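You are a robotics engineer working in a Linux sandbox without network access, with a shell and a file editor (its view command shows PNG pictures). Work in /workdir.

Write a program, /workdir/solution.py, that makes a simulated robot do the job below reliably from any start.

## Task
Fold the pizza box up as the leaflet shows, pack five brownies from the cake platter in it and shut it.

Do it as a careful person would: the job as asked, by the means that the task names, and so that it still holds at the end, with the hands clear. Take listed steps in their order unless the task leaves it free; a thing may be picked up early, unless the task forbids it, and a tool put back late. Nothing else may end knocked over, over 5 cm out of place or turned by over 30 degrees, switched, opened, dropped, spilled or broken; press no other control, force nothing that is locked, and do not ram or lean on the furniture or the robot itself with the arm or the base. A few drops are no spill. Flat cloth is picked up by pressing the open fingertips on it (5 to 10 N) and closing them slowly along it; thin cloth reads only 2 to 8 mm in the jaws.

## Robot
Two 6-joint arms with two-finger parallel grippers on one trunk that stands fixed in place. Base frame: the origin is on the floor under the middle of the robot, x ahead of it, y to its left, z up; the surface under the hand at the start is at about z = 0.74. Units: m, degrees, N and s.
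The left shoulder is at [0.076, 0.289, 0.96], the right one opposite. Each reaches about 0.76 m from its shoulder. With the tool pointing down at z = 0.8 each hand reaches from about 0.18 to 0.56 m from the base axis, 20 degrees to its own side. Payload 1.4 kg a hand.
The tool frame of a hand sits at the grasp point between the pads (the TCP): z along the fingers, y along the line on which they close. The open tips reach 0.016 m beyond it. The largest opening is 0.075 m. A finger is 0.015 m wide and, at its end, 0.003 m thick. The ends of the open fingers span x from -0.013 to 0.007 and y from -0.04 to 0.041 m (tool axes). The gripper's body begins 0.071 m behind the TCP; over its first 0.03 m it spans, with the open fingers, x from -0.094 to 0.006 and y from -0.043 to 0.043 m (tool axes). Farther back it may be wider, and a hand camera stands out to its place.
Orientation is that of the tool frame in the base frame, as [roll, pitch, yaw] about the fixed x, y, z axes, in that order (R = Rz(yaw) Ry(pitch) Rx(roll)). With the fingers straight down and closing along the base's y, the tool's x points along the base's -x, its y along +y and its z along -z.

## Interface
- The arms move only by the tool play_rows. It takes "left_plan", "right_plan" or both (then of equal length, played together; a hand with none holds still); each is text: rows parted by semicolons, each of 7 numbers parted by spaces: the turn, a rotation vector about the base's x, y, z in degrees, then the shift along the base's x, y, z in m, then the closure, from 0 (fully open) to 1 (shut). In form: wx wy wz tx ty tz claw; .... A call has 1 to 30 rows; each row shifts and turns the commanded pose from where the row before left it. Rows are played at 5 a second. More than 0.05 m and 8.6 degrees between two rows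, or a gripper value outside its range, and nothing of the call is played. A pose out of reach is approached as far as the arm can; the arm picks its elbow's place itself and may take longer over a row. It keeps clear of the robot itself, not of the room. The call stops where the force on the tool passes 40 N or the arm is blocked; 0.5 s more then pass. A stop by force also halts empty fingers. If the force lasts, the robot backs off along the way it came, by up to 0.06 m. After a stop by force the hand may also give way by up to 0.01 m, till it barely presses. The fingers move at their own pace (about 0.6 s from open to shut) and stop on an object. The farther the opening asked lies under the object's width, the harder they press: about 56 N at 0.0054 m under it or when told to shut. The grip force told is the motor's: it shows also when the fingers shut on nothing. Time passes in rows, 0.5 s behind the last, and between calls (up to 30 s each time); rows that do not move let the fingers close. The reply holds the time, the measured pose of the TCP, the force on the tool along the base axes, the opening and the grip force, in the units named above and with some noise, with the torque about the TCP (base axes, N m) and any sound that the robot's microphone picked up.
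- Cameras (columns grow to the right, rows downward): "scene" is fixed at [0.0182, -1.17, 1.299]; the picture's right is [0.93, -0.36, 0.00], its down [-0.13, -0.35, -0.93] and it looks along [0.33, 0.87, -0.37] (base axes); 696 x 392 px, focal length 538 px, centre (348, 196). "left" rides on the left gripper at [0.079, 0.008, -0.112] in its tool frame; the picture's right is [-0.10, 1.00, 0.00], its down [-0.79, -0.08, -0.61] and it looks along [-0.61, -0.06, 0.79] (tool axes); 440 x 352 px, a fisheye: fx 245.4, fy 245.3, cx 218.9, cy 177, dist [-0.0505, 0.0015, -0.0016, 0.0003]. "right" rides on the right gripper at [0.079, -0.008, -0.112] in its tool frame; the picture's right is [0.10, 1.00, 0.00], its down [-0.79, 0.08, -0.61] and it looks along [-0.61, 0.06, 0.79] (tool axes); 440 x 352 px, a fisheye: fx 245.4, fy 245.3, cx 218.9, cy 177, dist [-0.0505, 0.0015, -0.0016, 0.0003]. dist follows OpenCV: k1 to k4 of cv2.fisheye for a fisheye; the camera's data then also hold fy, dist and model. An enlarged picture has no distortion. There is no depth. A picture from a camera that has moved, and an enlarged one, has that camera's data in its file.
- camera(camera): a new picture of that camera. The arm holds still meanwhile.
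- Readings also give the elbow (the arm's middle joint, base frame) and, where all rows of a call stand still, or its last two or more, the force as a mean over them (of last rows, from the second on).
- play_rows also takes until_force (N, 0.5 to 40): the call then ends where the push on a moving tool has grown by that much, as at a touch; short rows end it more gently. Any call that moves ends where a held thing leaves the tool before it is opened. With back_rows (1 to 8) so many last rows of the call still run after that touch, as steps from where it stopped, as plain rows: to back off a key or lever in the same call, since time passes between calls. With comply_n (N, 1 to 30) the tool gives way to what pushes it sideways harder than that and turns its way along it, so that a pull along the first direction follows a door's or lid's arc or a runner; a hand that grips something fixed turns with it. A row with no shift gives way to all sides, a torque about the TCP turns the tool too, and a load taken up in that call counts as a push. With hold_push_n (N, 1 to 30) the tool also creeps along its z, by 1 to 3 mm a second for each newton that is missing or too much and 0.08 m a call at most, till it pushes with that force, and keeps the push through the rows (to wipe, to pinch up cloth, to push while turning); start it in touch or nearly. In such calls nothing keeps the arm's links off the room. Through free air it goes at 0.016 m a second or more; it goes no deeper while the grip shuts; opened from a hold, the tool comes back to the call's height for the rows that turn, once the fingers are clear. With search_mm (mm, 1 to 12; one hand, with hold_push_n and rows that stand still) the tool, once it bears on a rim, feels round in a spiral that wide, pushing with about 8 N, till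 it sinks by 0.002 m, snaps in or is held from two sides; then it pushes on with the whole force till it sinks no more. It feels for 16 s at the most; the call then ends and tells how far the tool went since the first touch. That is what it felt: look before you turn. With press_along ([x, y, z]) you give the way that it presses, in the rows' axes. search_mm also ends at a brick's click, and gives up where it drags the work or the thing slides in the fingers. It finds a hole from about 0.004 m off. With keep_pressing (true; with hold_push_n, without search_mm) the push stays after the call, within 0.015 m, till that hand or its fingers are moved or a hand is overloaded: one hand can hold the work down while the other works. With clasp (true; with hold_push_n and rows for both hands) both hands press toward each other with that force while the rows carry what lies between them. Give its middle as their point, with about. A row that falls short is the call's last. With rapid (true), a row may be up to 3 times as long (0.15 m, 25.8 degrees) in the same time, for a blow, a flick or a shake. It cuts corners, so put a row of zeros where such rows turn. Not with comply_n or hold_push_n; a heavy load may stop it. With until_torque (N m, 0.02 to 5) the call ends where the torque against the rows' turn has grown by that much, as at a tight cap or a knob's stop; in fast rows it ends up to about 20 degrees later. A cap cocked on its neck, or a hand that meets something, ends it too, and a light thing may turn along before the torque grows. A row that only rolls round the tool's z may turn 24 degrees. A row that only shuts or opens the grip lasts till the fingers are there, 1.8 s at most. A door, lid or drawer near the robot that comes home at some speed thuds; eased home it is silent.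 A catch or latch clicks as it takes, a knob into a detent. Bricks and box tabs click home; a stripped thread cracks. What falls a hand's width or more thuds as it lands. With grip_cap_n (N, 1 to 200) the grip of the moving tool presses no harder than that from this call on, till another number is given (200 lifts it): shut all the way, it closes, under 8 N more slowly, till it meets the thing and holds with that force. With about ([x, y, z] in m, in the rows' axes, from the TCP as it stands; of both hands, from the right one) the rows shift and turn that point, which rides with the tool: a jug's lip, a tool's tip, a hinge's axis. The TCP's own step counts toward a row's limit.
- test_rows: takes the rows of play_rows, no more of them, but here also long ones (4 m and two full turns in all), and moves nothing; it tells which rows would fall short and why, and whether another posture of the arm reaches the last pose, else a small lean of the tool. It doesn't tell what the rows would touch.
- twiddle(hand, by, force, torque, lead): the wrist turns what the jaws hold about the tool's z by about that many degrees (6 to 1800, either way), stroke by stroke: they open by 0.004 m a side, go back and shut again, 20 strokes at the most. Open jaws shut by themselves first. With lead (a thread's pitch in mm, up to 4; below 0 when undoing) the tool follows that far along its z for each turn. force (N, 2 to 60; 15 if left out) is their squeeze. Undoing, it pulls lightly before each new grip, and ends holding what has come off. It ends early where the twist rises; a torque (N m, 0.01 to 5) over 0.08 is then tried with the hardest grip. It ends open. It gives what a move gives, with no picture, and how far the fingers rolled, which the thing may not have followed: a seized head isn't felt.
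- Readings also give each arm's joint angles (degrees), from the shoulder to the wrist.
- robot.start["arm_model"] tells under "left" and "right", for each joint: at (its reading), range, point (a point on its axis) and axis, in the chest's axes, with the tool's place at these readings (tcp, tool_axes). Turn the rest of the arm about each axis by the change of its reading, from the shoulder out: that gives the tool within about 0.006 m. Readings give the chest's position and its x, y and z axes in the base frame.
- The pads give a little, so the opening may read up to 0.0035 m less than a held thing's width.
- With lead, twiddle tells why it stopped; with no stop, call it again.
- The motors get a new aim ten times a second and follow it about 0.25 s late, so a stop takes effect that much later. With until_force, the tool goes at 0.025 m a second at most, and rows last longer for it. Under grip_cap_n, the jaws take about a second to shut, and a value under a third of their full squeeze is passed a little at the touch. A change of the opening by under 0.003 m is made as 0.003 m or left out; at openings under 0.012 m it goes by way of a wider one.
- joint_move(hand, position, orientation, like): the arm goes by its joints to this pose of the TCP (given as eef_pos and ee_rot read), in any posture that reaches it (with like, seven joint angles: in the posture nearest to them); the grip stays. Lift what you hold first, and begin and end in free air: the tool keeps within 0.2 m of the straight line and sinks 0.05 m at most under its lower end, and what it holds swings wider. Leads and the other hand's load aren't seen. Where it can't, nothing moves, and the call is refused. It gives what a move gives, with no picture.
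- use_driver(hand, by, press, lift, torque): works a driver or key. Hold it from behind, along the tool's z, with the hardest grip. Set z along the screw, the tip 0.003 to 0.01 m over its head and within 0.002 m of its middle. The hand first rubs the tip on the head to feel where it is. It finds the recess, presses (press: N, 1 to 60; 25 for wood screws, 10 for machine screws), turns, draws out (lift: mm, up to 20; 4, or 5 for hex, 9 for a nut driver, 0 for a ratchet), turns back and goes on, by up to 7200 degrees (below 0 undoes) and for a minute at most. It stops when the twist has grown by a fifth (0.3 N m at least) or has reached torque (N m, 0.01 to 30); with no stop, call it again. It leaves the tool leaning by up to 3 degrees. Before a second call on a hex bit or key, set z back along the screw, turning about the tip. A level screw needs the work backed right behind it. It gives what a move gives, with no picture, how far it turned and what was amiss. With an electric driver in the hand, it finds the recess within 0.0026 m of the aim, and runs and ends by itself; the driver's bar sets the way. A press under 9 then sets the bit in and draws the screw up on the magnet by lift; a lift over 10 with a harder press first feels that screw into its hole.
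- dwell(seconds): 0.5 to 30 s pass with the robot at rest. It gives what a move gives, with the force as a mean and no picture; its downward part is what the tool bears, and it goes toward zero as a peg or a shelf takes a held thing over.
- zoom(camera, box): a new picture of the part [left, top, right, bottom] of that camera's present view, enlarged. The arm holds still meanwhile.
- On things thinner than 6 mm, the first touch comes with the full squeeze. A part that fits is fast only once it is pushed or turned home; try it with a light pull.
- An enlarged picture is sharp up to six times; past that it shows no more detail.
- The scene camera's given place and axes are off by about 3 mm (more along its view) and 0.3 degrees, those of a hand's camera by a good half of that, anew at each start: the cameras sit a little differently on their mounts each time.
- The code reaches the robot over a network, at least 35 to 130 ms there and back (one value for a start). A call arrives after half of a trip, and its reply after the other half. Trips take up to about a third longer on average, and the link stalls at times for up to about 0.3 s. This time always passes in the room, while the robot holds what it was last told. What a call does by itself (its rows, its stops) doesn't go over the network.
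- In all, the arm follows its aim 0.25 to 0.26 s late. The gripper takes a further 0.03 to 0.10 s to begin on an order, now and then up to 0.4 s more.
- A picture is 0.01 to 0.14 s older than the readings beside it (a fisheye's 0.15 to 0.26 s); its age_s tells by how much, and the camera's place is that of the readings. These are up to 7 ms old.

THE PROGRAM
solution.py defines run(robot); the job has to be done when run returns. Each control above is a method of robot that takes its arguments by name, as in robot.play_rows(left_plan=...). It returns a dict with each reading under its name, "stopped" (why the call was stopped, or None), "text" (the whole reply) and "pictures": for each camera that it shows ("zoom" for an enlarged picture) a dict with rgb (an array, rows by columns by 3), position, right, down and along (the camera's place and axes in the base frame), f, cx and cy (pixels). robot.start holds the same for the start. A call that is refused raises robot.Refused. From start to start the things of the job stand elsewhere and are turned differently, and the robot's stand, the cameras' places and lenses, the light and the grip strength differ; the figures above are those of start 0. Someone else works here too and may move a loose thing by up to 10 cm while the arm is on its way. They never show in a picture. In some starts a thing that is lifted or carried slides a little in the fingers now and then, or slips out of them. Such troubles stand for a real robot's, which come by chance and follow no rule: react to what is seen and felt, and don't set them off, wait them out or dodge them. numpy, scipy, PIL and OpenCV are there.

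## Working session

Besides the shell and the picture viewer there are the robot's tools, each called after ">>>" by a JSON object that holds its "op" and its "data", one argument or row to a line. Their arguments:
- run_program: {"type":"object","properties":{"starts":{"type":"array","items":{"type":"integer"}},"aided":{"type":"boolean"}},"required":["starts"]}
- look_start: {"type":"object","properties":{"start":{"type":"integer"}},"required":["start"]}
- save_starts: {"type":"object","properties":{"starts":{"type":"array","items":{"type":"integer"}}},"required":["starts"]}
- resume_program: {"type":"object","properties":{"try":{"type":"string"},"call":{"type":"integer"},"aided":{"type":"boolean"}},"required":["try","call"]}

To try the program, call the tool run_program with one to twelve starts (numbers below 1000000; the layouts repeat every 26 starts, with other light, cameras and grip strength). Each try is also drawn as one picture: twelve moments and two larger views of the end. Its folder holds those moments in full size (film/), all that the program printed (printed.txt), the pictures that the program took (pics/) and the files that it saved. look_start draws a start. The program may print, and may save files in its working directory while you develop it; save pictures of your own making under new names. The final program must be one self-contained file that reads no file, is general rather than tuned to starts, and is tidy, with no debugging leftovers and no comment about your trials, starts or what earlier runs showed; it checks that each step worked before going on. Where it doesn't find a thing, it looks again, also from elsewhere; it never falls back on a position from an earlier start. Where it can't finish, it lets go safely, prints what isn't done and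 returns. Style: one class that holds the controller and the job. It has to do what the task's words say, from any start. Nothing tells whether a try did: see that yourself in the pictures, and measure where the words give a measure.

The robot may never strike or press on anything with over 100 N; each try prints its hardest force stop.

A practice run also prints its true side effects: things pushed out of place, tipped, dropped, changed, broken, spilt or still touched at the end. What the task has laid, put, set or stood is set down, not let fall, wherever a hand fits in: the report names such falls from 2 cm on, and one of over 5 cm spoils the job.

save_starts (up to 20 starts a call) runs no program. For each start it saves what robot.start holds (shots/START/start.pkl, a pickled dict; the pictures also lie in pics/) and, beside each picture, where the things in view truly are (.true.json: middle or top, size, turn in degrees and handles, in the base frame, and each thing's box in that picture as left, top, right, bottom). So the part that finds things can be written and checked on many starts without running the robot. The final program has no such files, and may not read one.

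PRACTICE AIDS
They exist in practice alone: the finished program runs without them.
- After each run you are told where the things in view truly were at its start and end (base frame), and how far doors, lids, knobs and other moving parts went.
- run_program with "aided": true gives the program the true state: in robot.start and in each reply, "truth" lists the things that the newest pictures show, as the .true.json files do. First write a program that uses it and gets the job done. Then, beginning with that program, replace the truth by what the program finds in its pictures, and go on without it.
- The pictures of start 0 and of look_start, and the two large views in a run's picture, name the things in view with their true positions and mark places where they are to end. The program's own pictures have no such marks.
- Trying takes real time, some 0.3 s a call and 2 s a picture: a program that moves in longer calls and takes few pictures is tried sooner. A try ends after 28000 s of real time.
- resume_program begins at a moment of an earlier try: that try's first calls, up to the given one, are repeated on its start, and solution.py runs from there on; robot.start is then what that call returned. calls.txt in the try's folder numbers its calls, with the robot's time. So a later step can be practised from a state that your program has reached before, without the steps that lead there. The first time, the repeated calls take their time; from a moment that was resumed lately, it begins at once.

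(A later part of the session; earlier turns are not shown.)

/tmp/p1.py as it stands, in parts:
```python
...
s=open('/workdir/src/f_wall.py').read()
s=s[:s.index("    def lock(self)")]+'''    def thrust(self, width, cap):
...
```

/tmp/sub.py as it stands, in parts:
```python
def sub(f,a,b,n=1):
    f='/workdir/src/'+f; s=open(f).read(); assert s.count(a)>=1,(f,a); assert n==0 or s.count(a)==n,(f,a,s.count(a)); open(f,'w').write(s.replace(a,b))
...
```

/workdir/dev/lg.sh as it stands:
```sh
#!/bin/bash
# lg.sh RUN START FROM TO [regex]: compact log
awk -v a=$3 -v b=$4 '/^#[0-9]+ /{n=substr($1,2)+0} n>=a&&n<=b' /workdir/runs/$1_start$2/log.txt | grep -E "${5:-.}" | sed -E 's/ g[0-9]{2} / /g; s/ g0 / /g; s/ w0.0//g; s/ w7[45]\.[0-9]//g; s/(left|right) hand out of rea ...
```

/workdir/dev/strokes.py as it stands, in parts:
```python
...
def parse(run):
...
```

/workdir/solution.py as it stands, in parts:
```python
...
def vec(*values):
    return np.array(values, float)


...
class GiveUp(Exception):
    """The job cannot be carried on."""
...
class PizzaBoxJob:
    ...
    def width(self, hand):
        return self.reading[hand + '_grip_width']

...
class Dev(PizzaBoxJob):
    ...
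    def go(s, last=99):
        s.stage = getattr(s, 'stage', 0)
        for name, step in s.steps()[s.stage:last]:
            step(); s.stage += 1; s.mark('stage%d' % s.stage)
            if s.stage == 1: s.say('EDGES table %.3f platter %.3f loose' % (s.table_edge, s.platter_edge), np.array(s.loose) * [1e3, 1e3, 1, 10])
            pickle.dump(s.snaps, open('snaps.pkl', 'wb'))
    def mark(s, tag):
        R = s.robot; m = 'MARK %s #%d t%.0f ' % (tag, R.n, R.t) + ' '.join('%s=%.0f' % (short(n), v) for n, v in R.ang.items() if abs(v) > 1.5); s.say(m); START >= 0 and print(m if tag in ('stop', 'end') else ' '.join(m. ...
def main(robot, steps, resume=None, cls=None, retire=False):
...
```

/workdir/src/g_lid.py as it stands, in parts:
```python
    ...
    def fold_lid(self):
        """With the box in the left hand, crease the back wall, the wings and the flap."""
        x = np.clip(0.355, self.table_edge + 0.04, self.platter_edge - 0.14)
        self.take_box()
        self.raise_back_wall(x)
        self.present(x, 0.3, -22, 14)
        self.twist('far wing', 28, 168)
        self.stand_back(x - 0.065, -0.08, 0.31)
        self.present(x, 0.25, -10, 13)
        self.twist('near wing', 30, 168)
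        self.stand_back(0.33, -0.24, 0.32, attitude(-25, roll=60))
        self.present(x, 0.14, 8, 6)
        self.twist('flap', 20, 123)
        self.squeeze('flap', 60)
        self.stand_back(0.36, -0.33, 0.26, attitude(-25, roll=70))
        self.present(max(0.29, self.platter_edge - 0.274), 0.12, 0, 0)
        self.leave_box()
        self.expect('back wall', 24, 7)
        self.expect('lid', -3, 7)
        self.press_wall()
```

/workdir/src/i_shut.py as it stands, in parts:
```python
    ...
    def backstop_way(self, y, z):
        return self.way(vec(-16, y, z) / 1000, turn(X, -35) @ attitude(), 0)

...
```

```bash
cd /workdir; W=150 dev/lg.sh 086 6 586 604 | grep -v SEE; echo; W=150 dev/lg.sh 086 4 386 410 | grep -v SEE; echo; W=150 dev/lg.sh 086 21 501 525 | grep -v SEE; ls /tmp/rep
```

```text
#586 take_box |l -15,98,65 w30.7 F1,-0,0 
#587 take_box |l -15,97,29 w30.7 F-0,-1,1 
#588 take_box IW=106 |l -15,97,29 w8.6 F0,1,3 
#589 hold_stil |l -14,98,29 w8.6 F2,-3,15 
#590 lower_lid |r 49,-404,230 w0.5 F-0,0,1 
#591 lower_lid FL=133 |r 53,-309,74 w0.5 F0,-1,0 
#592 lower_lid |r 50,-83,190 w0.5 F1,1,-1 
#593 leave_box WT=73 |l -15,99,76 w29.6 F-0,-1,-1 
#594 backstop |l -16,111,27 F1,1,1 
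#595 lower_lid |l -16,104,27 F0,1,0 
#596 lower_lid |r 43,-20,99 w0.5 F-0,-1,0 
#597 lower_lid |r 31,-33,25 w0.5 F2,-0,1 
#598 backstop |l -15,228,151 F-1,-1,0 
#599 lower_lid |r 34,37,21 w0.5 F1,0,4 
#600 lower_lid |r 49,62,176 w0.5 F-1,-3,-1 
#601 park FL=103 |r 20,-573,229 w73.1 F1,-1,0 
#602 inspect |l -8,234,233 F-0,-1,-0 OOR 4 0.005
#603 inspect |l 2,128,151 F1,0,-1 
MARK stage8 #604 BW=24 L=-20 nBE=84 nW=86 fBE=87 fW=87 nS=90 fS=91 FL=103 FW=90 WT=73 IW=106 fFE=90 nFE=90
MARK stop #604 BW=24 L=-20 nBE=84 nW=86 fBE=87 fW=87 nS=90 fS=91 FL=103 FW=90 WT=73 IW=106 fFE=90 nFE=90

MARK stage7 #386 nS=89 nBE=85 nFE=90 BW=23 FW=90 nW=86 WT=74 IW=105 FL=96 L=-3 fBE=86 fS=91 fFE=90 fW=88
#387 take_box |l -16,95,100 w37.8 F1,-0,0 
#389 take_box |l -14,98,66 w28.8 F1,-0,0 
#390 take_box |l -16,99,28 w28.8 F-1,1,-0 
#391 take_box B352,129,1.0 IW=106 |l -15,98,27 w8.7 F1,-0,2 
#392 hold_stil |l -15,98,28 w8.7 F0,-2,16 
#393 lower_lid |r -2,-411,207 g8 F-1,-0,0 
#394 lower_lid |r -0,-311,58 g9 F0,-0,1 
#395 lower_lid L=10 |r 1,-82,189 g9 F1,1,0 
#396 leave_box WT=72 |l -19,96,74 w29.7 F-0,0,0 
#397 backstop |l -17,112,27 F-1,1,2 
#398 lower_lid |l -16,106,27 F0,0,0 
#399 lower_lid L=56 nW=87 fW=89 |r -3,-11,112 g9 F-1,-1,2 
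#400 lower_lid L=92 nW=88 |r -3,-4,54 g9 F1,-1,6 
#401 backstop BW=90 nBE=90 |l -16,228,149 F0,-1,-0 
#402 lower_lid L=94 |r -2,62,54 g9 F0,-1,12 
#403 lower_lid |r -0,61,176 F-2,-4,-0 
#404 park |r -53,-572,224 w73.1 F2,-0,2 
#405 inspect |l -12,230,204 F-2,-0,-0 OOR 4 0.033
#406 inspect |l 1,129,150 F1,-0,0 
MARK stage8 #407 nS=90 nBE=90 nFE=90 BW=90 FW=90 nW=88 WT=72 IW=106 FL=96 L=94 fBE=86 fS=91 fFE=90 fW=88
MARK stop #407 nS=90 nBE=90 nFE=90 BW=90 FW=90 nW=88 WT=72 IW=106 FL=96 L=94 fBE=86 fS=91 fFE=90 fW=88
#408 retire |l -2,126,150 F1,-0,-0 |r -49,-575,224 w73.1 F1,-0,1 
#409 park |l -56,327,223 F-1,-0,-0 
MARK end #409 nS=90 nBE=90 nFE=90 BW=90 FW=90 nW=88 WT=72 IW=106 FL=96 L=94 fBE=86 fS=91 fFE=90 fW=88

MARK stage7 #501 nBE=88 nFE=90 nW=86 nS=90 BW=23 FW=90 WT=72 L=-14 IW=107 FL=95 fFE=90 fS=89 fW=87 fBE=88
#502 take_box |l -16,97,102 w39.7 F0,-1,0 
#504 take_box |l -15,99,68 w30.7 F-0,-1,0 
#505 take_box |l -16,98,66 w30.7 F-0,-0,1 
#506 take_box |l -15,98,31 w30.7 F-0,1,1 
#507 take_box B361,118,-1.0 IW=109 |l -15,98,31 w8.4 F1,0,2 
#508 hold_stil B361,118,0.0 |l -15,99,30 w8.4 F1,-2,12 
#509 lower_lid B361,118,-1.0 |r -2,-418,179 F0,-0,0 
#510 lower_lid |r -0,-317,41 F-0,-1,0 
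#511 lower_lid L=14 |r -0,-84,188 F0,1,-1 
#512 leave_box B361,119,-1.0 IW=74 WT=44 FW=52 nFE=87 fFE=86 |l -15,98,76 w29.8 F0,-0,0 
#513 backstop B362,116,0.0 WT=50 IW=70 FW=55 fFE=89 |l -13,111,51 F-1,6,12 
#514 backstop B363,110,0.0 WT=59 IW=62 |l -13,105,50 F-1,8,20 
#515 backstop WT=65 IW=54 FW=53 |l -13,104,49 F-1,11,28 
MISS l 19
#516 lower_lid B363,109,0.0 IW=67 WT=52 fFE=86 |l -16,97,54 F1,2,4 ol passed its limit at 41 N (the readings are from after the stop); the commanded p
#517 lower_lid L=62 nW=87 |r -2,-13,111 F-1,-1,0 
#518 lower_lid L=76 IW=71 WT=49 |r -3,-3,85 F-4,-5,19 
#519 lower_lid L=75 |r -5,-11,87 F1,1,-0 
#520 lower_lid L=69 |r -6,-18,100 F0,0,0 
#521 lower_lid L=76 FL=97 nW=88 |r -7,-12,83 F-2,-6,14 
#522 lower_lid L=69 FL=95 |r -5,-21,97 F1,1,1 
#523 lower_lid |r -6,-20,99 F0,0,1 
#524 lower_lid L=76 IW=72 FL=100 |r -7,-15,82 F-1,-3,9 
#525 lower_lid FL=95 L=77 BW=89 |r -6,-30,108 F1,3,-1 
l0.txt
l1.txt
l2.txt
l3.txt
l4.txt
l5.txt
l6.txt
l7.txt
s1_0.txt
s1_1.txt
s1_2.txt
s1_3.txt
s1_4.txt
s1_5.txt
s1_6.txt
s1_7.txt
start0
start1
start13
start4
x
```

```bash
cd /workdir; ls /tmp/rep/start4; awk '/MARK stage4/{p=1} p' /tmp/rep/start4/log.txt | grep -v SEE | sed -E 's/ t[0-9]+ / /; s/ g[0-9]+//; s/:[0-9]+//' | cut -c1-130 | head -48
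```

```text
log.txt
pics.pkl
snaps.pkl
trace.pkl
MARK stage4 #187 fS=81 fFE=77 fBE=98 nS=79 nFE=82 nBE=105
#188 let_go fFE=77 fBE=98 nS=80 |l -17,79,100 w0.0 F2,2,2 
PLAN arrange s12 - l inner wall -0.022 [0. 0. 0.] cpu0.0
#189 park  |r -86,-451,225 w75.0 F0,-1,1 
#190 arrange nS=81 |l -25,188,88 w67.0 F-1,-0,1 
#192 pinch nBE=104 |l -23,188,15 w67.0 F-0,1,0 
#193 pinch  |l -25,190,-0 w67.0 F0,0,14 
#194 pinch  |l -27,190,-2 w67.0 F-3,-2,21 
#195 pinch nFE=81 |l -27,191,-2 w66.9 F-3,-3,24 
#196 pinch B370,0,1.1  |l -26,188,-2 w50.0 F-2,2,23 
#197 pinch WT=2 IW=30 nBE=103 |l -26,182,13 w43.5 F-1,2,19 
#198 pinch B371,-7,1.0 WT=-0 IW=11 |l -24,189,88 w67.0 F1,-1,-3 
PLAN arrange s12 - l cpu0.0
#200 arrange  |l -50,224,59 w0.0 F-0,2,-1 
#202 brace  |r -16,-73,25 w0.0 F3,3,2 
#203 brace  |r -16,-79,2 w0.0 F-1,5,19 
#205 stand_fro  |l -50,220,10 w0.0 F-1,-1,1 
#206 stand_fro FW=26 WT=12 IW=85 fFE=76 nBE=101 |l -55,129,67 w0.0 F0,3,2 
#207 stand_fro FW=7 WT=-0 IW=45 nFE=80 |l -47,172,22 w56.0 F1,1,0 
#208 stand_fro FW=6 WT=3 IW=55 |l -48,167,24 w3.0 F0,2,3 
#209 stand_fro B371,-7,1.0 tilt2 FW=62 IW=45 BW=2 fS=78 fFE=82 nFE=83 |l -50,118,76 w3.0 F-1,4,-3 
#210 stand_fro B370,-7,1.3 FW=33 WT=0 BW=0 fS=79 |l -47,155,97 w40.0 F0,1,2 
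#211 roll FW=31 IW=44 nBE=100 |l -46,176,12 w0.0 F1,0,-1 
#213 stroke FW=91 fFE=92 nFE=92 |l -48,102,49 w0.0 F0,5,0 
#214 stroke FW=55 fFE=82 nFE=86 |l -49,175,51 w40.0 F-1,2,1 
#215 stroke FW=85 WT=3 IW=53 fFE=88 nFE=89 |l -46,99,60 w55.0 F3,2,1 
#216 stroke FW=88 WT=10 IW=90 fS=82 fFE=100 |l -48,94,43 w55.5 F0,-6,16 
#217 stroke FW=91 IW=91 fS=84 fFE=94 fBE=96 nS=82 nFE=93 |l -48,82,42 w42.3 F0,8,4 
#218 stroke WT=4 IW=73 fFE=90 nFE=91 |l -46,85,51 w42.4 F2,6,2 
#219 stroke WT=9 IW=110 fS=86 nS=84 nBE=99 |l -47,84,40 w33.8 F1,9,11 
#220 stroke FW=90 WT=11 IW=121 nS=85 nFE=89 |l -47,86,35 w28.4 F0,-0,13 
#221 roll WT=13 IW=126 nS=86 |l -48,89,34 w24.4 F-2,-3,7 
#222 fold_fron FW=56 WT=1 IW=76 fFE=85 nS=85 nFE=86 |l -50,99,100 w27.0 F1,-1,-0 
#223 let_go FW=54 IW=74 fS=83 fFE=83 nS=84 |r -10,-79,104 w0.0 F3,-0,1 
#224 park FW=53 IW=72 fS=82 |r -87,-448,225 w75.0 F2,-1,2 
#225 inspect fFE=82 nS=82 nFE=85 |l -2,134,152 w75.0 F0,1,1 
PLAN arrange s12 - l cpu0.0
#227 arrange FW=52 |l -45,201,87 w0.0 F2,-0,-0 
#229 brace fS=81 |r -19,-75,23 w0.0 F1,-1,-1 
#230 brace IW=70 fFE=81 nFE=84 |r -13,-81,1 w0.0 F2,-2,19 
#232 roll  |l -43,174,16 w0.0 F-1,2,1 
#233 roll  |l -48,174,11 w0.0 F1,-0,1 
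#235 stroke FW=93 fS=79 fFE=103 nS=80 nFE=105 |l -47,103,50 w0.0 F1,9,3 
#236 stroke FW=57 fFE=82 nFE=86 |l -47,173,50 w40.0 F0,-1,1 
#237 stroke FW=72 IW=76 fFE=85 |l -46,98,63 w55.1 F-1,1,1 
#238 stroke FW=78 WT=5 IW=98 fS=82 fFE=102 nS=82 nFE=95 |l -48,90,45 w55.6 F-2,-8,13 
#239 stroke FW=91 fS=86 fFE=90 nS=83 nFE=90 |l -46,84,42 w42.3 F2,6,4 
#240 stroke WT=2 IW=81 |l -46,88,49 w42.3 F1,8,1 
```

```bash
cd /workdir; python3 - <<'E'
exec(open('/tmp/sub.py').read())
sub('g_lid.py',"max(0.29, self.platter_edge - 0.274)","max(0.302, self.platter_edge - 0.274)")
sub('i_shut.py',"vec(-16, y, z) / 1000","vec(0, y, z) / 1000")
E
cat > /tmp/e.py <<'E'
class Exp(Dev):
    def FINGERTIP(s, h): return -s.width(h) / 2 * Y * (h == 'left' and s.stage == 4)
    def roll(s):
        s.rolls = getattr(s, 'rolls', 0) + 1
        if s.rolls > 3: raise GiveUp('three rolls failed')
        r = super().roll(); s.mark('roll'); return r
def run(robot): main(robot, lambda j: j.go(), retire=True, cls=Exp)
E
dev/mk.sh /tmp/e.py; python3 -c "import ast;ast.parse(open('/workdir/solution.py').read())"
```

```text
(no output)
```

>>> {"op": "run_program", "data": {
  "starts": [26,27,29,32,33,34,35,36,37,39,40,49],
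  "aided": true
}}

```text
start 26: the program ran to its end; ended at 755 s after 366 calls; force stops 4, the hardest at 52 N; side effects: brownie on the floor; picture: runs/087_start26/film.png
truly, at the start (base frame, m): pizza box middle [0.428, -0.04, 0.741], turned -177.0 degrees; brownie middle [0.615, -0.2, 0.757], turned -87.0 degrees; pizza box inside top [0.428, -0.041, 0.743], turned -177.0 degrees; brownie middle [0.616, -0.122, 0.757], turned -88.0 degrees; brownie middle [0.614, 0.033, 0.757], turned -92.0 degrees; brownie middle [0.616, 0.11, 0.757], turned -87.0 degrees; brownie middle [0.615, -0.045, 0.757], turned -91.0 degrees; pizza box right back ear middle [0.313, -0.173, 0.741], turned to 0.0 degrees (shut 90.0, open 0.0); pizza box right side middle [0.306, -0.046, 0.741], turned to 0.0 degrees (shut 90.0, open 0.0); pizza box back wall middle [0.435, -0.167, 0.741], turned to -0.0 degrees (shut 90.0, open 0.0); pizza box right lid wing middle [0.33, -0.298, 0.741], turned to 0.0 degrees (shut 90.0, open 0.0); pizza box lid middle [0.441, -0.289, 0.741], turned to 0.0 degrees (shut 90.0, open 0.0); pizza box right front ear middle [0.299, 0.081, 0.741], turned to -0.0 degrees (shut 90.0, open 0.0); pizza box front wall middle [0.421, 0.088, 0.741], turned to -0.0 degrees (shut 90.0, open 0.0); pizza box left back ear middle [0.557, -0.16, 0.741], turned to 0.0 degrees (shut 90.0, open 0.0); pizza box left side middle [0.55, -0.033, 0.741], turned to 0.0 degrees (shut 90.0, open 0.0)
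truly, at the end (base frame, m): pizza box middle [0.274, 0.205, 0.098], turned -177.0 degrees; brownie middle [0.155, 0.091, 0.07], turned 18.0 degrees; brownie middle [0.349, 0.121, 0.75], turned -179.0 degrees; brownie middle [0.616, 0.11, 0.757], turned -86.0 degrees; brownie middle [0.625, 0.034, 0.757], turned -117.0 degrees
truly, parts that move: pizza box right back ear turns from 90 (shut) to 0 (open) degrees: 0 at the start, -77 to 162.1 on the way, 92.5 at the end; pizza box right side turns from 90 (shut) to 0 (open) degrees: 0 at the start, 0 to 160.5 on the way, 90.3 at the end; pizza box back wall turns from 90 (shut) to 0 (open) degrees: -0 at the start, -0.3 to 23.6 on the way, 22.3 at the end; pizza box right lid wing turns from 90 (shut) to 0 (open) degrees: 0 at the start, 0 to 157.9 on the way, 92.7 at the end; pizza box lid turns from 90 (shut) to 0 (open) degrees: 0 at the start, -9.5 to 17.9 on the way, -9.5 at the end; pizza box right front ear turns from 90 (shut) to 0 (open) degrees: -0 at the start, -77 to 135.5 on the way, 89.6 at the end; pizza box front wall turns from 90 (shut) to 0 (open) degrees: -0 at the start, -0.1 to 90.7 on the way, 89.5 at the end; pizza box left back ear turns from 90 (shut) to 0 (open) degrees: 0 at the start, -68.4 to 166.5 on the way, 97.4 at the end
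stage1 #17 t23; stage2 #112 t231; stage3 #131 t271; stage4 #164 t341; roll #203 t438; stage5 #218 t463; stage6 #287 t634; GIVEUP the box is not to be seen
MARK stop #364 t750 nBE=92 nS=90 BW=22 nW=93 L=-10 nFE=90 FW=90 fBE=97 fS=92 FL=95 fW=93 IW=91 WT=88 fFE=90; MARK end #366 t755 nBE=92 nS=90 BW=22 nW=93 L=-10 nFE=90 FW=90 fBE=97 fS=92 FL=95 fW=93 IW=91 WT=88 fFE=90;

start 27: the program ran to its end; ended at 1108 s after 574 calls; force stops 13, the hardest at 60 N; side effects: brownie was dropped, not set down; brownie was let fall 7 cm into its place; picture: runs/087_start27/film.png
truly, at the start (base frame, m): pizza box middle [0.325, -0.022, 0.741], turned 175.0 degrees; brownie middle [0.565, 0.005, 0.757], turned -91.0 degrees; pizza box inside top [0.325, -0.024, 0.743], turned 175.0 degrees; brownie middle [0.564, 0.083, 0.757], turned -92.0 degrees; brownie middle [0.566, -0.072, 0.757], turned -88.0 degrees; brownie middle [0.566, 0.16, 0.757], turned -87.0 degrees; brownie middle [0.565, -0.15, 0.757], turned -87.0 degrees; pizza box back wall middle [0.314, -0.149, 0.741], turned to -0.0 degrees (shut 90.0, open 0.0); pizza box right front ear middle [0.214, 0.115, 0.741], turned to -0.0 degrees (shut 90.0, open 0.0); pizza box front wall middle [0.336, 0.105, 0.741], turned to -0.0 degrees (shut 90.0, open 0.0); pizza box wall top middle [0.338, 0.133, 0.741], turned to -0.0 degrees (shut 90.0, open 0.0); pizza box lid middle [0.304, -0.27, 0.741], turned to 0.0 degrees (shut 90.0, open 0.0); pizza box right back ear middle [0.193, -0.138, 0.741], turned to 0.0 degrees (shut 90.0, open 0.0); pizza box inner wall middle [0.341, 0.162, 0.741], turned to 0.0 degrees (shut 90.0, open 0.0); pizza box right side middle [0.203, -0.012, 0.741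], turned to 0.0 degrees (shut 90.0, open 0.0); pizza box right lid wing middle [0.192, -0.264, 0.741], turned to 0.0 degrees (shut 90.0, open 0.0)
truly, at the end (base frame, m): pizza box middle [0.245, 0.393, 0.741], turned -170.0 degrees; brownie middle [0.288, 0.331, 0.753], turned 9.0 degrees; pizza box lid flap middle [0.252, 0.356, 0.956], turned to 83.1 degrees (shut 90.0, open 0.0); pizza box left lid wing middle [0.348, 0.335, 0.868], turned to 91.4 degrees (shut 90.0, open 0.0); pizza box lid middle [0.261, 0.3, 0.873], turned to 57.7 degrees (shut 90.0, open 0.0); pizza box left side middle [0.34, 0.409, 0.767], turned to 91.2 degrees (shut 90.0, open 0.0); pizza box right lid wing middle [0.168, 0.304, 0.868], turned to 92.6 degrees (shut 90.0, open 0.0); pizza box left back ear middle [0.328, 0.309, 0.766], turned to 94.6 degrees (shut 90.0, open 0.0); pizza box right side middle [0.15, 0.377, 0.767], turned to 89.5 degrees (shut 90.0, open 0.0); pizza box back wall middle [0.265, 0.278, 0.762], turned to 54.6 degrees (shut 90.0, open 0.0); yellow t-shirt middle [0.673, 0.459, 0.773], its own corners (two of the hem, then the upper outer ends) [[0.658, 0.416, 0.741], [0.653, 0.47, 0.741], [0.654, 0.558, 0.741], [0.725, 0.414, 0.741]], the middle of its top edge [0.675, 0.489, 0.797], 19% lying open; folded teal t-shirt middle [0.665, -0.33, 0.771], turned -89.0 degrees; folded blue t-shirt middle [0.675, -0.326, 0.75], turned -91.0 degrees
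truly, parts that move: pizza box back wall turns from 90 (shut) to 0 (open) degrees: -0 at the start, -1 to 90.5 on the way, 54.6 at the end; pizza box right front ear turns from 90 (shut) to 0 (open) degrees: -0 at the start, -76.3 to 132.6 on the way, 89.6 at the end; pizza box front wall turns from 90 (shut) to 0 (open) degrees: -0 at the start, -0.1 to 90.7 on the way, 89.5 at the end; pizza box wall top turns from 90 (shut) to 0 (open) degrees: -0 at the start, -1.3 to 89.8 on the way, 83.9 at the end; pizza box lid turns from 90 (shut) to 0 (open) degrees: 0 at the start, -7.1 to 91.7 on the way, 57.7 at the end; pizza box right back ear turns from 90 (shut) to 0 (open) degrees: 0 at the start, -76.3 to 163 on the way, 95.3 at the end; pizza box inner wall turns from 90 (shut) to 0 (open) degrees: 0 at the start, 0 to 139.5 on the way, 95.2 at the end; pizza box right side turns from 90 (shut) to 0 (open) degrees: 0 at the start, 0 to 160.3 on the way, 89.5 at the end
stage1 #17 t21; stage2 #105 t204; stage3 #124 t241; stage4 #157 t311; roll #219 t452; stage5 #264 t538; stage6 #343 t721; stage7 #484 t928; GIVEUP the lid does not stay shut
MARK stop #572 t1103 BW=55 nFE=90 FW=90 WT=84 L=58 nBE=95 IW=95 nS=90 nW=93 FL=83 fW=91 fFE=90 fS=91 fBE=95; MARK end #574 t1108 BW=55 nFE=90 FW=90 WT=84 L=58 nBE=95 IW=95 nS=90 nW=93 FL=83 fW=91 fFE=90 fS=91 fBE=95;

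start 29: the program ran to its end; ended at 885 s after 423 calls; force stops 6, the hardest at 53 N; side effects: none; picture: runs/087_start29/film.png
truly, at the start (base frame, m): pizza box middle [0.379, -0.087, 0.741], turned 165.0 degrees; brownie middle [0.616, 0.11, 0.757], turned -87.0 degrees; pizza box inside top [0.379, -0.089, 0.743], turned 165.0 degrees; brownie middle [0.615, -0.2, 0.757], turned -87.0 degrees; brownie middle [0.615, -0.045, 0.757], turned -91.0 degrees; brownie middle [0.614, 0.033, 0.757], turned -92.0 degrees; brownie middle [0.616, -0.122, 0.757], turned -88.0 degrees; pizza box back wall middle [0.346, -0.21, 0.741], turned to -0.0 degrees (shut 90.0, open 0.0); pizza box right front ear middle [0.295, 0.068, 0.741], turned to -0.0 degrees (shut 90.0, open 0.0); pizza box inner wall middle [0.428, 0.091, 0.741], turned to 0.0 degrees (shut 90.0, open 0.0); pizza box wall top middle [0.42, 0.064, 0.741], turned to -0.0 degrees (shut 90.0, open 0.0); pizza box right back ear middle [0.228, -0.177, 0.741], turned to 0.0 degrees (shut 90.0, open 0.0); pizza box left back ear middle [0.464, -0.242, 0.741], turned to 0.0 degrees (shut 90.0, open 0.0); pizza box front wall middle [0.413, 0.036, 0.741], turned to -0.0 degrees (shut 90.0, open 0.0); pizza box right side middle [0.262, -0.055, 0.741], turned to -0.0 degrees (shut 90.0, open 0.0); pizza box left side middle [0.497, -0.119, 0.741], turned to 0.0 degrees (shut 90.0, open 0.0)
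truly, at the end (base frame, m): pizza box middle [0.325, 0.25, 0.741], turned 152.0 degrees; brownie middle [0.344, 0.196, 0.753], turned -23.0 degrees; pizza box inside top [0.324, 0.248, 0.743], turned 152.0 degrees; brownie middle [0.27, 0.247, 0.753], turned -41.0 degrees; brownie middle [0.365, 0.239, 0.753], turned -23.0 degrees; brownie middle [0.302, 0.282, 0.753], turned 139.0 degrees; brownie middle [0.387, 0.282, 0.753], turned 157.0 degrees; pizza box wall top middle [0.371, 0.336, 0.793], turned to 88.7 degrees (shut 90.0, open 0.0); pizza box front wall middle [0.373, 0.339, 0.767], turned to 89.4 degrees (shut 90.0, open 0.0); pizza box inner wall middle [0.369, 0.333, 0.768], turned to 90.5 degrees (shut 90.0, open 0.0); pizza box right side middle [0.239, 0.295, 0.767], turned to 89.3 degrees (shut 90.0, open 0.0); pizza box right lid wing middle [0.174, 0.161, 0.873], turned to 92.2 degrees (shut 90.0, open 0.0); pizza box left side middle [0.409, 0.204, 0.767], turned to 91.4 degrees (shut 90.0, open 0.0); pizza box right back ear middle [0.22, 0.198, 0.767], turned to 97.0 degrees (shut 90.0, open 0.0); pizza box lid flap middle [0.244, 0.098, 0.959], turned to 99.1 degrees (shut 90.0, open 0.0); pizza box lid middle [0.245, 0.101, 0.864], turned to 40.6 degrees (shut 90.0, open 0.0)
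truly, parts that move: pizza box back wall turns from 90 (shut) to 0 (open) degrees: -0 at the start, -0 to 90.7 on the way, 34.6 at the end; pizza box right front ear turns from 90 (shut) to 0 (open) degrees: -0 at the start, -76.7 to 135.3 on the way, 89.6 at the end; pizza box inner wall turns from 90 (shut) to 0 (open) degrees: 0 at the start, 0 to 138.4 on the way, 90.5 at the end; pizza box wall top turns from 90 (shut) to 0 (open) degrees: -0 at the start, -0 to 90.1 on the way, 88.7 at the end; pizza box right back ear turns from 90 (shut) to 0 (open) degrees: 0 at the start, -76.7 to 165.6 on the way, 97 at the end; pizza box left back ear turns from 90 (shut) to 0 (open) degrees: 0 at the start, -64.7 to 168.8 on the way, 98.9 at the end; pizza box front wall turns from 90 (shut) to 0 (open) degrees: -0 at the start, -0.1 to 90.6 on the way, 89.4 at the end; pizza box right side turns from 90 (shut) to 0 (open) degrees: -0 at the start, -0 to 160.4 on the way, 89.3 at the end
stage1 #17 t22; stage2 #88 t175; stage3 #106 t213; stage4 #139 t285; roll #174 t370; stage5 #189 t395; stage6 #256 t569; stage7 #359 t729; stage8 #421 t881; MARK stop #421 t881 BW=35 nFE=90 IW=90 WT=89 nBE=97 fBE=99 FW=89 nS=89 fS=91 FL=109 L=40 fW=94 nW=92 fFE=90; MARK end #423 t885 BW=35 nFE=90 IW=90 WT=89 nBE=97 fBE=99 FW=89 nS=89 fS=91 FL=109 L=40 fW=94 nW=92 fFE=90;

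start 32: the program ran to its end; ended at 1047 s after 528 calls; force stops 4, the hardest at 50 N; side effects: brownie broken; brownie was dropped, not set down; brownie was let fall 15 cm into its place; picture: runs/087_start32/film.png
truly, at the start (base frame, m): pizza box middle [0.28, -0.1, 0.741], turned -169.0 degrees; brownie middle [0.515, -0.095, 0.757], turned -91.0 degrees; pizza box inside top [0.28, -0.102, 0.743], turned -169.0 degrees; brownie middle [0.514, -0.017, 0.757], turned -92.0 degrees; brownie middle [0.516, 0.06, 0.757], turned -87.0 degrees; brownie middle [0.515, -0.25, 0.757], turned -87.0 degrees; brownie middle [0.516, -0.172, 0.757], turned -88.0 degrees; pizza box inner wall middle [0.244, 0.081, 0.741], turned to 0.0 degrees (shut 90.0, open 0.0); pizza box wall top middle [0.249, 0.053, 0.741], turned to -0.0 degrees (shut 90.0, open 0.0); pizza box front wall middle [0.255, 0.025, 0.741], turned to -0.0 degrees (shut 90.0, open 0.0); pizza box left front ear middle [0.375, 0.049, 0.741], turned to -0.0 degrees (shut 90.0, open 0.0); pizza box back wall middle [0.305, -0.225, 0.741], turned to -0.0 degrees (shut 90.0, open 0.0); pizza box right front ear middle [0.135, 0.001, 0.741], turned to -0.0 degrees (shut 90.0, open 0.0); pizza box lid middle [0.329, -0.344, 0.741], turned to 0.0 degrees (shut 90.0, open 0.0); pizza box right back ear middle [0.185, -0.248, 0.741], turned to 0.0 degrees (shut 90.0, open 0.0); pizza box left back ear middle [0.424, -0.2, 0.741], turned to 0.0 degrees (shut 90.0, open 0.0)
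truly, at the end (base frame, m): pizza box middle [0.312, 0.142, 0.741], turned 171.0 degrees; brownie middle [0.339, 0.063, 0.753], turned -8.0 degrees; pizza box inside top [0.312, 0.141, 0.743], turned 171.0 degrees; brownie middle [0.276, 0.089, 0.753], turned -4.0 degrees; brownie middle [0.348, 0.11, 0.753], turned -8.0 degrees; brownie middle [0.278, 0.147, 0.753], turned 171.0 degrees; brownie middle [0.364, 0.18, 0.753], turned 171.0 degrees; pizza box wall top middle [0.328, 0.24, 0.793], turned to 82.1 degrees (shut 90.0, open 0.0); pizza box front wall middle [0.328, 0.243, 0.767], turned to 89.5 degrees (shut 90.0, open 0.0); pizza box inner wall middle [0.327, 0.236, 0.768], turned to 97.0 degrees (shut 90.0, open 0.0); pizza box left front ear middle [0.394, 0.229, 0.767], turned to 89.6 degrees (shut 90.0, open 0.0); pizza box lid flap middle [0.264, -0.155, 0.876], turned to 101.5 degrees (shut 90.0, open 0.0); folded teal t-shirt middle [0.615, -0.43, 0.771], turned -89.0 degrees; pizza box right side middle [0.217, 0.158, 0.767], turned to 90.3 degrees (shut 90.0, open 0.0); yellow t-shirt middle [0.623, 0.359, 0.773], its own corners (two of the hem, then the upper outer ends) [[0.608, 0.316, 0.741], [0.603, 0.37, 0.741], [0.604, 0.458, 0.741], [0.675, 0.314, 0.741]], the middle of its top edge [0.625, 0.389, 0.797], 19% lying open; folded blue t-shirt middle [0.625, -0.426, 0.75], turned -91.0 degrees
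truly, parts that move: pizza box inner wall turns from 90 (shut) to 0 (open) degrees: 0 at the start, 0 to 138.3 on the way, 97 at the end; pizza box wall top turns from 90 (shut) to 0 (open) degrees: -0 at the start, -0.7 to 91.5 on the way, 82.1 at the end; pizza box front wall turns from 90 (shut) to 0 (open) degrees: -0 at the start, -0.3 to 90.6 on the way, 89.5 at the end; pizza box left front ear turns from 90 (shut) to 0 (open) degrees: -0 at the start, -77.3 to 137.5 on the way, 89.6 at the end; pizza box back wall turns from 90 (shut) to 0 (open) degrees: -0 at the start, -0.6 to 29.6 on the way, 27.6 at the end; pizza box right front ear turns from 90 (shut) to 0 (open) degrees: -0 at the start, -77.5 to 134.6 on the way, 89.6 at the end; pizza box lid turns from 90 (shut) to 0 (open) degrees: 0 at the start, -2.7 to 17.4 on the way, 1.8 at the end; pizza box right back ear turns from 90 (shut) to 0 (open) degrees: 0 at the start, -77.5 to 160.5 on the way, 91.6 at the end
stage1 #17 t21; stage2 #107 t215; stage3 #139 t275; stage4 #183 t363; roll #219 t452; stage5 #234 t486; stage6 #324 t694; stage7 #441 t872; GIVEUP the lid does not go down
MARK stop #526 t1042 IW=97 WT=82 FW=90 fFE=90 BW=28 nFE=90 L=2 nBE=92 fBE=88 FL=102 nW=86 fW=93 fS=91 nS=90; MARK end #528 t1047 IW=97 WT=82 FW=90 fFE=90 BW=28 nFE=90 L=2 nBE=92 fBE=88 FL=102 nW=86 fW=93 fS=91 nS=90;

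start 33: the program ran to its end; ended at 649 s after 290 calls; force stops 2, the hardest at 42 N; side effects: none; picture: runs/087_start33/film.png
truly, at the start (base frame, m): pizza box middle [0.446, 0.147, 0.741], turned 180.0 degrees; brownie middle [0.666, -0.022, 0.757], turned -88.0 degrees; pizza box inside top [0.446, 0.146, 0.743], turned 180.0 degrees; brownie middle [0.664, 0.133, 0.757], turned -92.0 degrees; brownie middle [0.666, 0.21, 0.757], turned -87.0 degrees; brownie middle [0.665, -0.1, 0.757], turned -87.0 degrees; brownie middle [0.665, 0.055, 0.757], turned -91.0 degrees; pizza box right side middle [0.324, 0.147, 0.741], turned to 0.0 degrees (shut 90.0, open 0.0); pizza box right front ear middle [0.324, 0.275, 0.741], turned to -0.0 degrees (shut 90.0, open 0.0); pizza box right back ear middle [0.324, 0.021, 0.741], turned to 0.0 degrees (shut 90.0, open 0.0); pizza box front wall middle [0.447, 0.275, 0.741], turned to -0.0 degrees (shut 90.0, open 0.0); pizza box wall top middle [0.447, 0.303, 0.741], turned to -0.0 degrees (shut 90.0, open 0.0); pizza box back wall middle [0.446, 0.02, 0.741], turned to -0.0 degrees (shut 90.0, open 0.0); pizza box inner wall middle [0.447, 0.332, 0.741], turned to 0.0 degrees (shut 90.0, open 0.0); pizza box lid flap middle [0.446, -0.22, 0.741], turned to 0.0 degrees (shut 90.0, open 0.0); pizza box left side middle [0.568, 0.147, 0.741], turned to 0.0 degrees (shut 90.0, open 0.0)
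truly, at the end (base frame, m): pizza box middle [0.35, 0.129, 0.741], turned -172.0 degrees; brownie middle [0.666, -0.022, 0.757], turned -88.0 degrees; pizza box inside top [0.35, 0.127, 0.743], turned -172.0 degrees; brownie middle [0.664, 0.133, 0.757], turned -92.0 degrees; brownie middle [0.666, 0.21, 0.757], turned -87.0 degrees; brownie middle [0.665, -0.1, 0.757], turned -87.0 degrees; brownie middle [0.665, 0.055, 0.757], turned -91.0 degrees; pizza box wall top middle [0.337, 0.226, 0.793], turned to 79.3 degrees (shut 90.0, open 0.0); pizza box front wall middle [0.337, 0.23, 0.767], turned to 89.6 degrees (shut 90.0, open 0.0); pizza box inner wall middle [0.337, 0.223, 0.769], turned to 99.8 degrees (shut 90.0, open 0.0); pizza box lid flap middle [0.395, -0.206, 0.828], turned to 62.5 degrees (shut 90.0, open 0.0); pizza box right lid wing middle [0.291, -0.122, 0.795], turned to 92.6 degrees (shut 90.0, open 0.0); pizza box left side middle [0.445, 0.142, 0.767], turned to 90.6 degrees (shut 90.0, open 0.0); pizza box right side middle [0.254, 0.116, 0.767], turned to 90.3 degrees (shut 90.0, open 0.0); pizza box lid middle [0.382, -0.113, 0.775], turned to 17.8 degrees (shut 90.0, open 0.0); pizza box left lid wing middle [0.472, -0.097, 0.795], turned to 93.6 degrees (shut 90.0, open 0.0)
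truly, parts that move: pizza box right side turns from 90 (shut) to 0 (open) degrees: 0 at the start, 0 to 160.5 on the way, 90.3 at the end; pizza box right front ear turns from 90 (shut) to 0 (open) degrees: -0 at the start, -77.1 to 136.6 on the way, 89.6 at the end; pizza box right back ear turns from 90 (shut) to 0 (open) degrees: 0 at the start, -77 to 165.6 on the way, 93.5 at the end; pizza box front wall turns from 90 (shut) to 0 (open) degrees: -0 at the start, -0.1 to 90.7 on the way, 89.6 at the end; pizza box wall top turns from 90 (shut) to 0 (open) degrees: -0 at the start, -0.1 to 88.6 on the way, 79.3 at the end; pizza box back wall turns from 90 (shut) to 0 (open) degrees: -0 at the start, -0 to 1.9 on the way, 0 at the end; pizza box inner wall turns from 90 (shut) to 0 (open) degrees: 0 at the start, 0 to 138.6 on the way, 99.8 at the end; pizza box lid flap turns from 90 (shut) to 0 (open) degrees: 0 at the start, -24.8 to 121.7 on the way, 62.5 at the end
stage1 #17 t22; stage2 #117 t246; stage3 #134 t282; stage4 #168 t354; roll #209 t447; stage5 #221 t477; GIVEUP the flap does not stay folded in
MARK stop #285 t639 nS=90 nFE=90 nBE=94 FW=90 WT=81 IW=100 FL=63 fS=91 nW=93 L=40 fFE=90 fBE=97 fW=94; MARK end #290 t648 nS=90 nFE=90 nBE=94 FW=90 WT=79 IW=100 FL=62 fS=91 nW=93 L=40 fFE=90 fBE=97 fW=94;

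start 34: the program ran to its end; ended at 208 s after 134 calls; force stops 1, the hardest at 40 N; side effects: none; picture: runs/087_start34/film.png
truly, at the start (base frame, m): pizza box middle [0.287, -0.085, 0.741], turned 171.0 degrees; brownie middle [0.514, -0.017, 0.757], turned -92.0 degrees; pizza box inside top [0.286, -0.087, 0.743], turned 171.0 degrees; brownie middle [0.515, -0.095, 0.757], turned -91.0 degrees; brownie middle [0.516, 0.06, 0.757], turned -87.0 degrees; brownie middle [0.516, -0.172, 0.757], turned -88.0 degrees; brownie middle [0.515, -0.25, 0.757], turned -87.0 degrees; pizza box wall top middle [0.311, 0.069, 0.741], turned to -0.0 degrees (shut 90.0, open 0.0); pizza box front wall middle [0.306, 0.04, 0.741], turned to -0.0 degrees (shut 90.0, open 0.0); pizza box inner wall middle [0.315, 0.097, 0.741], turned to 0.0 degrees (shut 90.0, open 0.0); pizza box right front ear middle [0.186, 0.06, 0.741], turned to -0.0 degrees (shut 90.0, open 0.0); pizza box back wall middle [0.267, -0.211, 0.741], turned to -0.0 degrees (shut 90.0, open 0.0); pizza box left back ear middle [0.387, -0.23, 0.741], turned to 0.0 degrees (shut 90.0, open 0.0); pizza box lid middle [0.248, -0.332, 0.741], turned to 0.0 degrees (shut 90.0, open 0.0); pizza box left front ear middle [0.427, 0.022, 0.741], turned to -0.0 degrees (shut 90.0, open 0.0); pizza box right side middle [0.166, -0.066, 0.741], turned to 0.0 degrees (shut 90.0, open 0.0)
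truly, at the end (base frame, m): pizza box middle [0.339, 0.001, 0.742], turned 173.0 degrees; brownie middle [0.514, -0.017, 0.757], turned -92.0 degrees; pizza box inside top [0.339, -0.001, 0.743], turned 173.0 degrees; brownie middle [0.515, -0.095, 0.757], turned -91.0 degrees; brownie middle [0.516, 0.06, 0.757], turned -87.0 degrees; brownie middle [0.516, -0.172, 0.757], turned -88.0 degrees; brownie middle [0.515, -0.25, 0.757], turned -87.0 degrees; pizza box lid flap middle [0.296, -0.364, 0.742], turned to 0.1 degrees (shut 90.0, open 0.0); pizza box lid middle [0.31, -0.247, 0.741], turned to 0.0 degrees (shut 90.0, open 0.0); pizza box left lid wing middle [0.421, -0.264, 0.742], turned to 0.1 degrees (shut 90.0, open 0.0); pizza box right lid wing middle [0.198, -0.237, 0.742], turned to 0.2 degrees (shut 90.0, open 0.0); pizza box inner wall middle [0.36, 0.184, 0.742], turned to 0.0 degrees (shut 90.0, open 0.0); folded teal t-shirt middle [0.615, -0.43, 0.771], turned -89.0 degrees; pizza box wall top middle [0.357, 0.156, 0.742], turned to 0.0 degrees (shut 90.0, open 0.0); yellow t-shirt middle [0.623, 0.359, 0.773], its own corners (two of the hem, then the upper outer ends) [[0.608, 0.316, 0.741], [0.603, 0.37, 0.741], [0.604, 0.458, 0.741], [0.675, 0.314, 0.741]], the middle of its top edge [0.625, 0.389, 0.797], 19% lying open; folded blue t-shirt middle [0.625, -0.426, 0.75], turned -91.0 degrees
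truly, parts that move: pizza box wall top turns from 90 (shut) to 0 (open) degrees: -0 at the start, -0 to -0 on the way, 0 at the end; pizza box front wall turns from 90 (shut) to 0 (open) degrees: -0 at the start, -0.1 to 0.1 on the way, 0 at the end; pizza box inner wall turns from 90 (shut) to 0 (open) degrees: 0 at the start, 0 to 0 on the way, 0 at the end; pizza box right front ear turns from 90 (shut) to 0 (open) degrees: -0 at the start, -0 to -0 on the way, -0 at the end; pizza box back wall turns from 90 (shut) to 0 (open) degrees: -0 at the start, -0.2 to 1.5 on the way, -0 at the end; pizza box left back ear turns from 90 (shut) to 0 (open) degrees: 0 at the start, -26.1 to 0 on the way, -9.3 at the end; pizza box lid turns from 90 (shut) to 0 (open) degrees: 0 at the start, 0 to 0.1 on the way, 0 at the end; pizza box left front ear turns from 90 (shut) to 0 (open) degrees: -0 at the start, -26.1 to -0 on the way, -9.3 at the end
stage1 #19 t22; GIVEUP the box cannot be brought to where it can be worked on
MARK stop #132 t204 fBE=-9 fFE=-9 fS=78; MARK end #134 t208 fBE=-9 fFE=-9 fS=78;

start 35: the program ran to its end; ended at 379 s after 207 calls; force stops 0; side effects: none; picture: runs/087_start35/film.png
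truly, at the start (base frame, m): pizza box middle [0.357, 0.06, 0.741], turned -178.0 degrees; brownie middle [0.565, 0.055, 0.757], turned -91.0 degrees; pizza box inside top [0.357, 0.058, 0.743], turned -178.0 degrees; brownie middle [0.564, 0.133, 0.757], turned -92.0 degrees; brownie middle [0.565, -0.1, 0.757], turned -87.0 degrees; brownie middle [0.566, -0.022, 0.757], turned -88.0 degrees; brownie middle [0.566, 0.21, 0.757], turned -87.0 degrees; pizza box front wall middle [0.352, 0.187, 0.741], turned to -0.0 degrees (shut 90.0, open 0.0); pizza box right front ear middle [0.23, 0.183, 0.741], turned to -0.0 degrees (shut 90.0, open 0.0); pizza box wall top middle [0.351, 0.216, 0.741], turned to -0.0 degrees (shut 90.0, open 0.0); pizza box inner wall middle [0.35, 0.244, 0.741], turned to 0.0 degrees (shut 90.0, open 0.0); pizza box right side middle [0.235, 0.055, 0.741], turned to 0.0 degrees (shut 90.0, open 0.0); pizza box lid flap middle [0.372, -0.306, 0.741], turned to 0.0 degrees (shut 90.0, open 0.0); pizza box left front ear middle [0.474, 0.192, 0.741], turned to -0.0 degrees (shut 90.0, open 0.0); pizza box left side middle [0.479, 0.065, 0.741], turned to 0.0 degrees (shut 90.0, open 0.0); pizza box back wall middle [0.362, -0.067, 0.741], turned to -0.0 degrees (shut 90.0, open 0.0)
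truly, at the end (base frame, m): pizza box middle [0.35, -0.001, 0.742], turned -179.0 degrees; brownie middle [0.565, 0.055, 0.757], turned -91.0 degrees; pizza box inside top [0.35, -0.003, 0.743], turned -179.0 degrees; brownie middle [0.564, 0.133, 0.757], turned -92.0 degrees; brownie middle [0.565, -0.1, 0.757], turned -87.0 degrees; brownie middle [0.566, -0.022, 0.757], turned -88.0 degrees; brownie middle [0.566, 0.21, 0.757], turned -87.0 degrees; pizza box lid flap middle [0.358, -0.368, 0.742], turned to 0.0 degrees (shut 90.0, open 0.0); pizza box right lid wing middle [0.244, -0.257, 0.742], turned to 0.1 degrees (shut 90.0, open 0.0); pizza box lid middle [0.356, -0.251, 0.742], turned to -0.0 degrees (shut 90.0, open 0.0); pizza box left lid wing middle [0.468, -0.252, 0.742], turned to 0.0 degrees (shut 90.0, open 0.0); pizza box inner wall middle [0.345, 0.183, 0.742], turned to -0.0 degrees (shut 90.0, open 0.0); pizza box wall top middle [0.346, 0.155, 0.742], turned to -0.0 degrees (shut 90.0, open 0.0); pizza box right back ear middle [0.25, -0.131, 0.766], turned to 0.2 degrees (shut 90.0, open 0.0); pizza box right front ear middle [0.244, 0.124, 0.766], turned to 0.1 degrees (shut 90.0, open 0.0); pizza box back wall middle [0.353, -0.129, 0.742], turned to 0.0 degrees (shut 90.0, open 0.0)
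truly, parts that move: pizza box front wall turns from 90 (shut) to 0 (open) degrees: -0 at the start, -0 to 0.2 on the way, 0.1 at the end; pizza box right front ear turns from 90 (shut) to 0 (open) degrees: -0 at the start, -0 to 0.1 on the way, 0.1 at the end; pizza box wall top turns from 90 (shut) to 0 (open) degrees: -0 at the start, -0 to -0 on the way, -0 at the end; pizza box inner wall turns from 90 (shut) to 0 (open) degrees: 0 at the start, 0 to 0 on the way, -0 at the end; pizza box right side turns from 90 (shut) to 0 (open) degrees: 0 at the start, 0 to 130.4 on the way, 75.7 at the end; pizza box lid flap turns from 90 (shut) to 0 (open) degrees: 0 at the start, 0 to 0 on the way, 0 at the end; pizza box left front ear turns from 90 (shut) to 0 (open) degrees: -0 at the start, -13.4 to -0 on the way, -3.4 at the end; pizza box left side turns from 90 (shut) to 0 (open) degrees: 0 at the start, 0 to 143.6 on the way, 75.5 at the end
stage1 #17 t21; GIVEUP the near side does not stay up
MARK stop #205 t375 nS=76 fFE=-3 fS=76 fBE=-4; MARK end #207 t378 nS=76 fFE=-3 fS=76 fBE=-4;

start 36: the program ran to its end; ended at 1005 s after 474 calls; force stops 10, the hardest at 50 N; side effects: none; picture: runs/087_start36/film.png
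truly, at the start (base frame, m): pizza box middle [0.449, 0.012, 0.741], turned -172.0 degrees; brownie middle [0.664, 0.083, 0.757], turned -92.0 degrees; pizza box inside top [0.45, 0.01, 0.743], turned -172.0 degrees; brownie middle [0.666, 0.16, 0.757], turned -87.0 degrees; brownie middle [0.666, -0.072, 0.757], turned -88.0 degrees; brownie middle [0.665, -0.15, 0.757], turned -87.0 degrees; brownie middle [0.665, 0.005, 0.757], turned -91.0 degrees; pizza box right back ear middle [0.347, -0.131, 0.741], turned to 0.0 degrees (shut 90.0, open 0.0); pizza box wall top middle [0.427, 0.166, 0.741], turned to -0.0 degrees (shut 90.0, open 0.0); pizza box inner wall middle [0.423, 0.194, 0.741], turned to 0.0 degrees (shut 90.0, open 0.0); pizza box right front ear middle [0.31, 0.12, 0.741], turned to -0.0 degrees (shut 90.0, open 0.0); pizza box front wall middle [0.431, 0.138, 0.741], turned to -0.0 degrees (shut 90.0, open 0.0); pizza box right side middle [0.328, -0.006, 0.741], turned to 0.0 degrees (shut 90.0, open 0.0); pizza box right lid wing middle [0.374, -0.255, 0.741], turned to 0.0 degrees (shut 90.0, open 0.0); pizza box back wall middle [0.467, -0.114, 0.741], turned to -0.0 degrees (shut 90.0, open 0.0); pizza box left front ear middle [0.552, 0.155, 0.741], turned to -0.0 degrees (shut 90.0, open 0.0)
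truly, at the end (base frame, m): pizza box middle [0.357, 0.096, 0.741], turned -176.0 degrees; brownie middle [0.405, 0.034, 0.753], turned 4.0 degrees; pizza box inside top [0.357, 0.094, 0.743], turned -176.0 degrees; brownie middle [0.32, 0.04, 0.753], turned 4.0 degrees; brownie middle [0.399, 0.083, 0.753], turned -176.0 degrees; brownie middle [0.321, 0.089, 0.753], turned -176.0 degrees; brownie middle [0.397, 0.142, 0.753], turned -176.0 degrees; pizza box lid flap middle [0.353, 0.155, 0.885], turned to 99.0 degrees (shut 90.0, open 0.0); pizza box wall top middle [0.35, 0.194, 0.793], turned to 85.4 degrees (shut 90.0, open 0.0); pizza box front wall middle [0.35, 0.197, 0.767], turned to 89.5 degrees (shut 90.0, open 0.0); pizza box inner wall middle [0.351, 0.19, 0.768], turned to 93.8 degrees (shut 90.0, open 0.0); pizza box right lid wing middle [0.267, 0.075, 0.833], turned to 91.9 degrees (shut 90.0, open 0.0); pizza box lid middle [0.359, 0.067, 0.848], turned to 62.1 degrees (shut 90.0, open 0.0); pizza box left lid wing middle [0.449, 0.088, 0.833], turned to 92.7 degrees (shut 90.0, open 0.0); pizza box right side middle [0.261, 0.089, 0.767], turned to 90.5 degrees (shut 90.0, open 0.0); pizza box left side middle [0.453, 0.103, 0.767], turned to 90.6 degrees (shut 90.0, open 0.0)
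truly, parts that move: pizza box right back ear turns from 90 (shut) to 0 (open) degrees: 0 at the start, -77.1 to 165.3 on the way, 95.9 at the end; pizza box wall top turns from 90 (shut) to 0 (open) degrees: -0 at the start, -0.3 to 88.9 on the way, 85.4 at the end; pizza box inner wall turns from 90 (shut) to 0 (open) degrees: 0 at the start, 0 to 138.8 on the way, 93.8 at the end; pizza box right front ear turns from 90 (shut) to 0 (open) degrees: -0 at the start, -77.1 to 130.5 on the way, 89.6 at the end; pizza box front wall turns from 90 (shut) to 0 (open) degrees: -0 at the start, -0.1 to 90.8 on the way, 89.5 at the end; pizza box right side turns from 90 (shut) to 0 (open) degrees: 0 at the start, 0 to 160.5 on the way, 90.5 at the end; pizza box right lid wing turns from 90 (shut) to 0 (open) degrees: 0 at the start, 0 to 158.3 on the way, 91.9 at the end; pizza box back wall turns from 90 (shut) to 0 (open) degrees: -0 at the start, -0.9 to 90.6 on the way, 90.6 at the end
stage1 #17 t23; stage2 #139 t292; stage3 #158 t333; stage4 #191 t406; roll #228 t496; stage5 #270 t582; stage6 #338 t755; stage7 #441 t918; GIVEUP the lid does not stay shut
MARK stop #472 t1000 nBE=96 WT=85 IW=94 nFE=90 FW=90 nS=90 nW=92 BW=91 fFE=90 FL=99 fS=91 L=62 fW=93 fBE=94; MARK end #474 t1005 nBE=96 WT=85 IW=94 nFE=90 FW=90 nS=90 nW=92 BW=91 fFE=90 FL=99 fS=91 L=62 fW=93 fBE=94;

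start 37: the program ran to its end; ended at 718 s after 370 calls; force stops 2, the hardest at 47 N; side effects: brownie broken; brownie was dropped, not set down; brownie was let fall 16 cm into its place; picture: runs/087_start37/film.png
truly, at the start (base frame, m): pizza box middle [0.392, -0.055, 0.741], turned 168.0 degrees; brownie middle [0.615, -0.25, 0.757], turned -87.0 degrees; pizza box inside top [0.392, -0.057, 0.743], turned 168.0 degrees; brownie middle [0.616, 0.06, 0.757], turned -87.0 degrees; brownie middle [0.614, -0.017, 0.757], turned -92.0 degrees; brownie middle [0.615, -0.095, 0.757], turned -91.0 degrees; brownie middle [0.616, -0.172, 0.757], turned -88.0 degrees; pizza box right front ear middle [0.3, 0.095, 0.741], turned to -0.0 degrees (shut 90.0, open 0.0); pizza box right back ear middle [0.246, -0.153, 0.741], turned to 0.0 degrees (shut 90.0, open 0.0); pizza box back wall middle [0.365, -0.18, 0.741], turned to -0.0 degrees (shut 90.0, open 0.0); pizza box right side middle [0.273, -0.029, 0.741], turned to 0.0 degrees (shut 90.0, open 0.0); pizza box right lid wing middle [0.229, -0.278, 0.741], turned to 0.0 degrees (shut 90.0, open 0.0); pizza box lid middle [0.339, -0.299, 0.741], turned to -0.0 degrees (shut 90.0, open 0.0); pizza box front wall middle [0.419, 0.069, 0.741], turned to -0.0 degrees (shut 90.0, open 0.0); pizza box wall top middle [0.425, 0.097, 0.741], turned to -0.0 degrees (shut 90.0, open 0.0); pizza box inner wall middle [0.431, 0.125, 0.741], turned to 0.0 degrees (shut 90.0, open 0.0)
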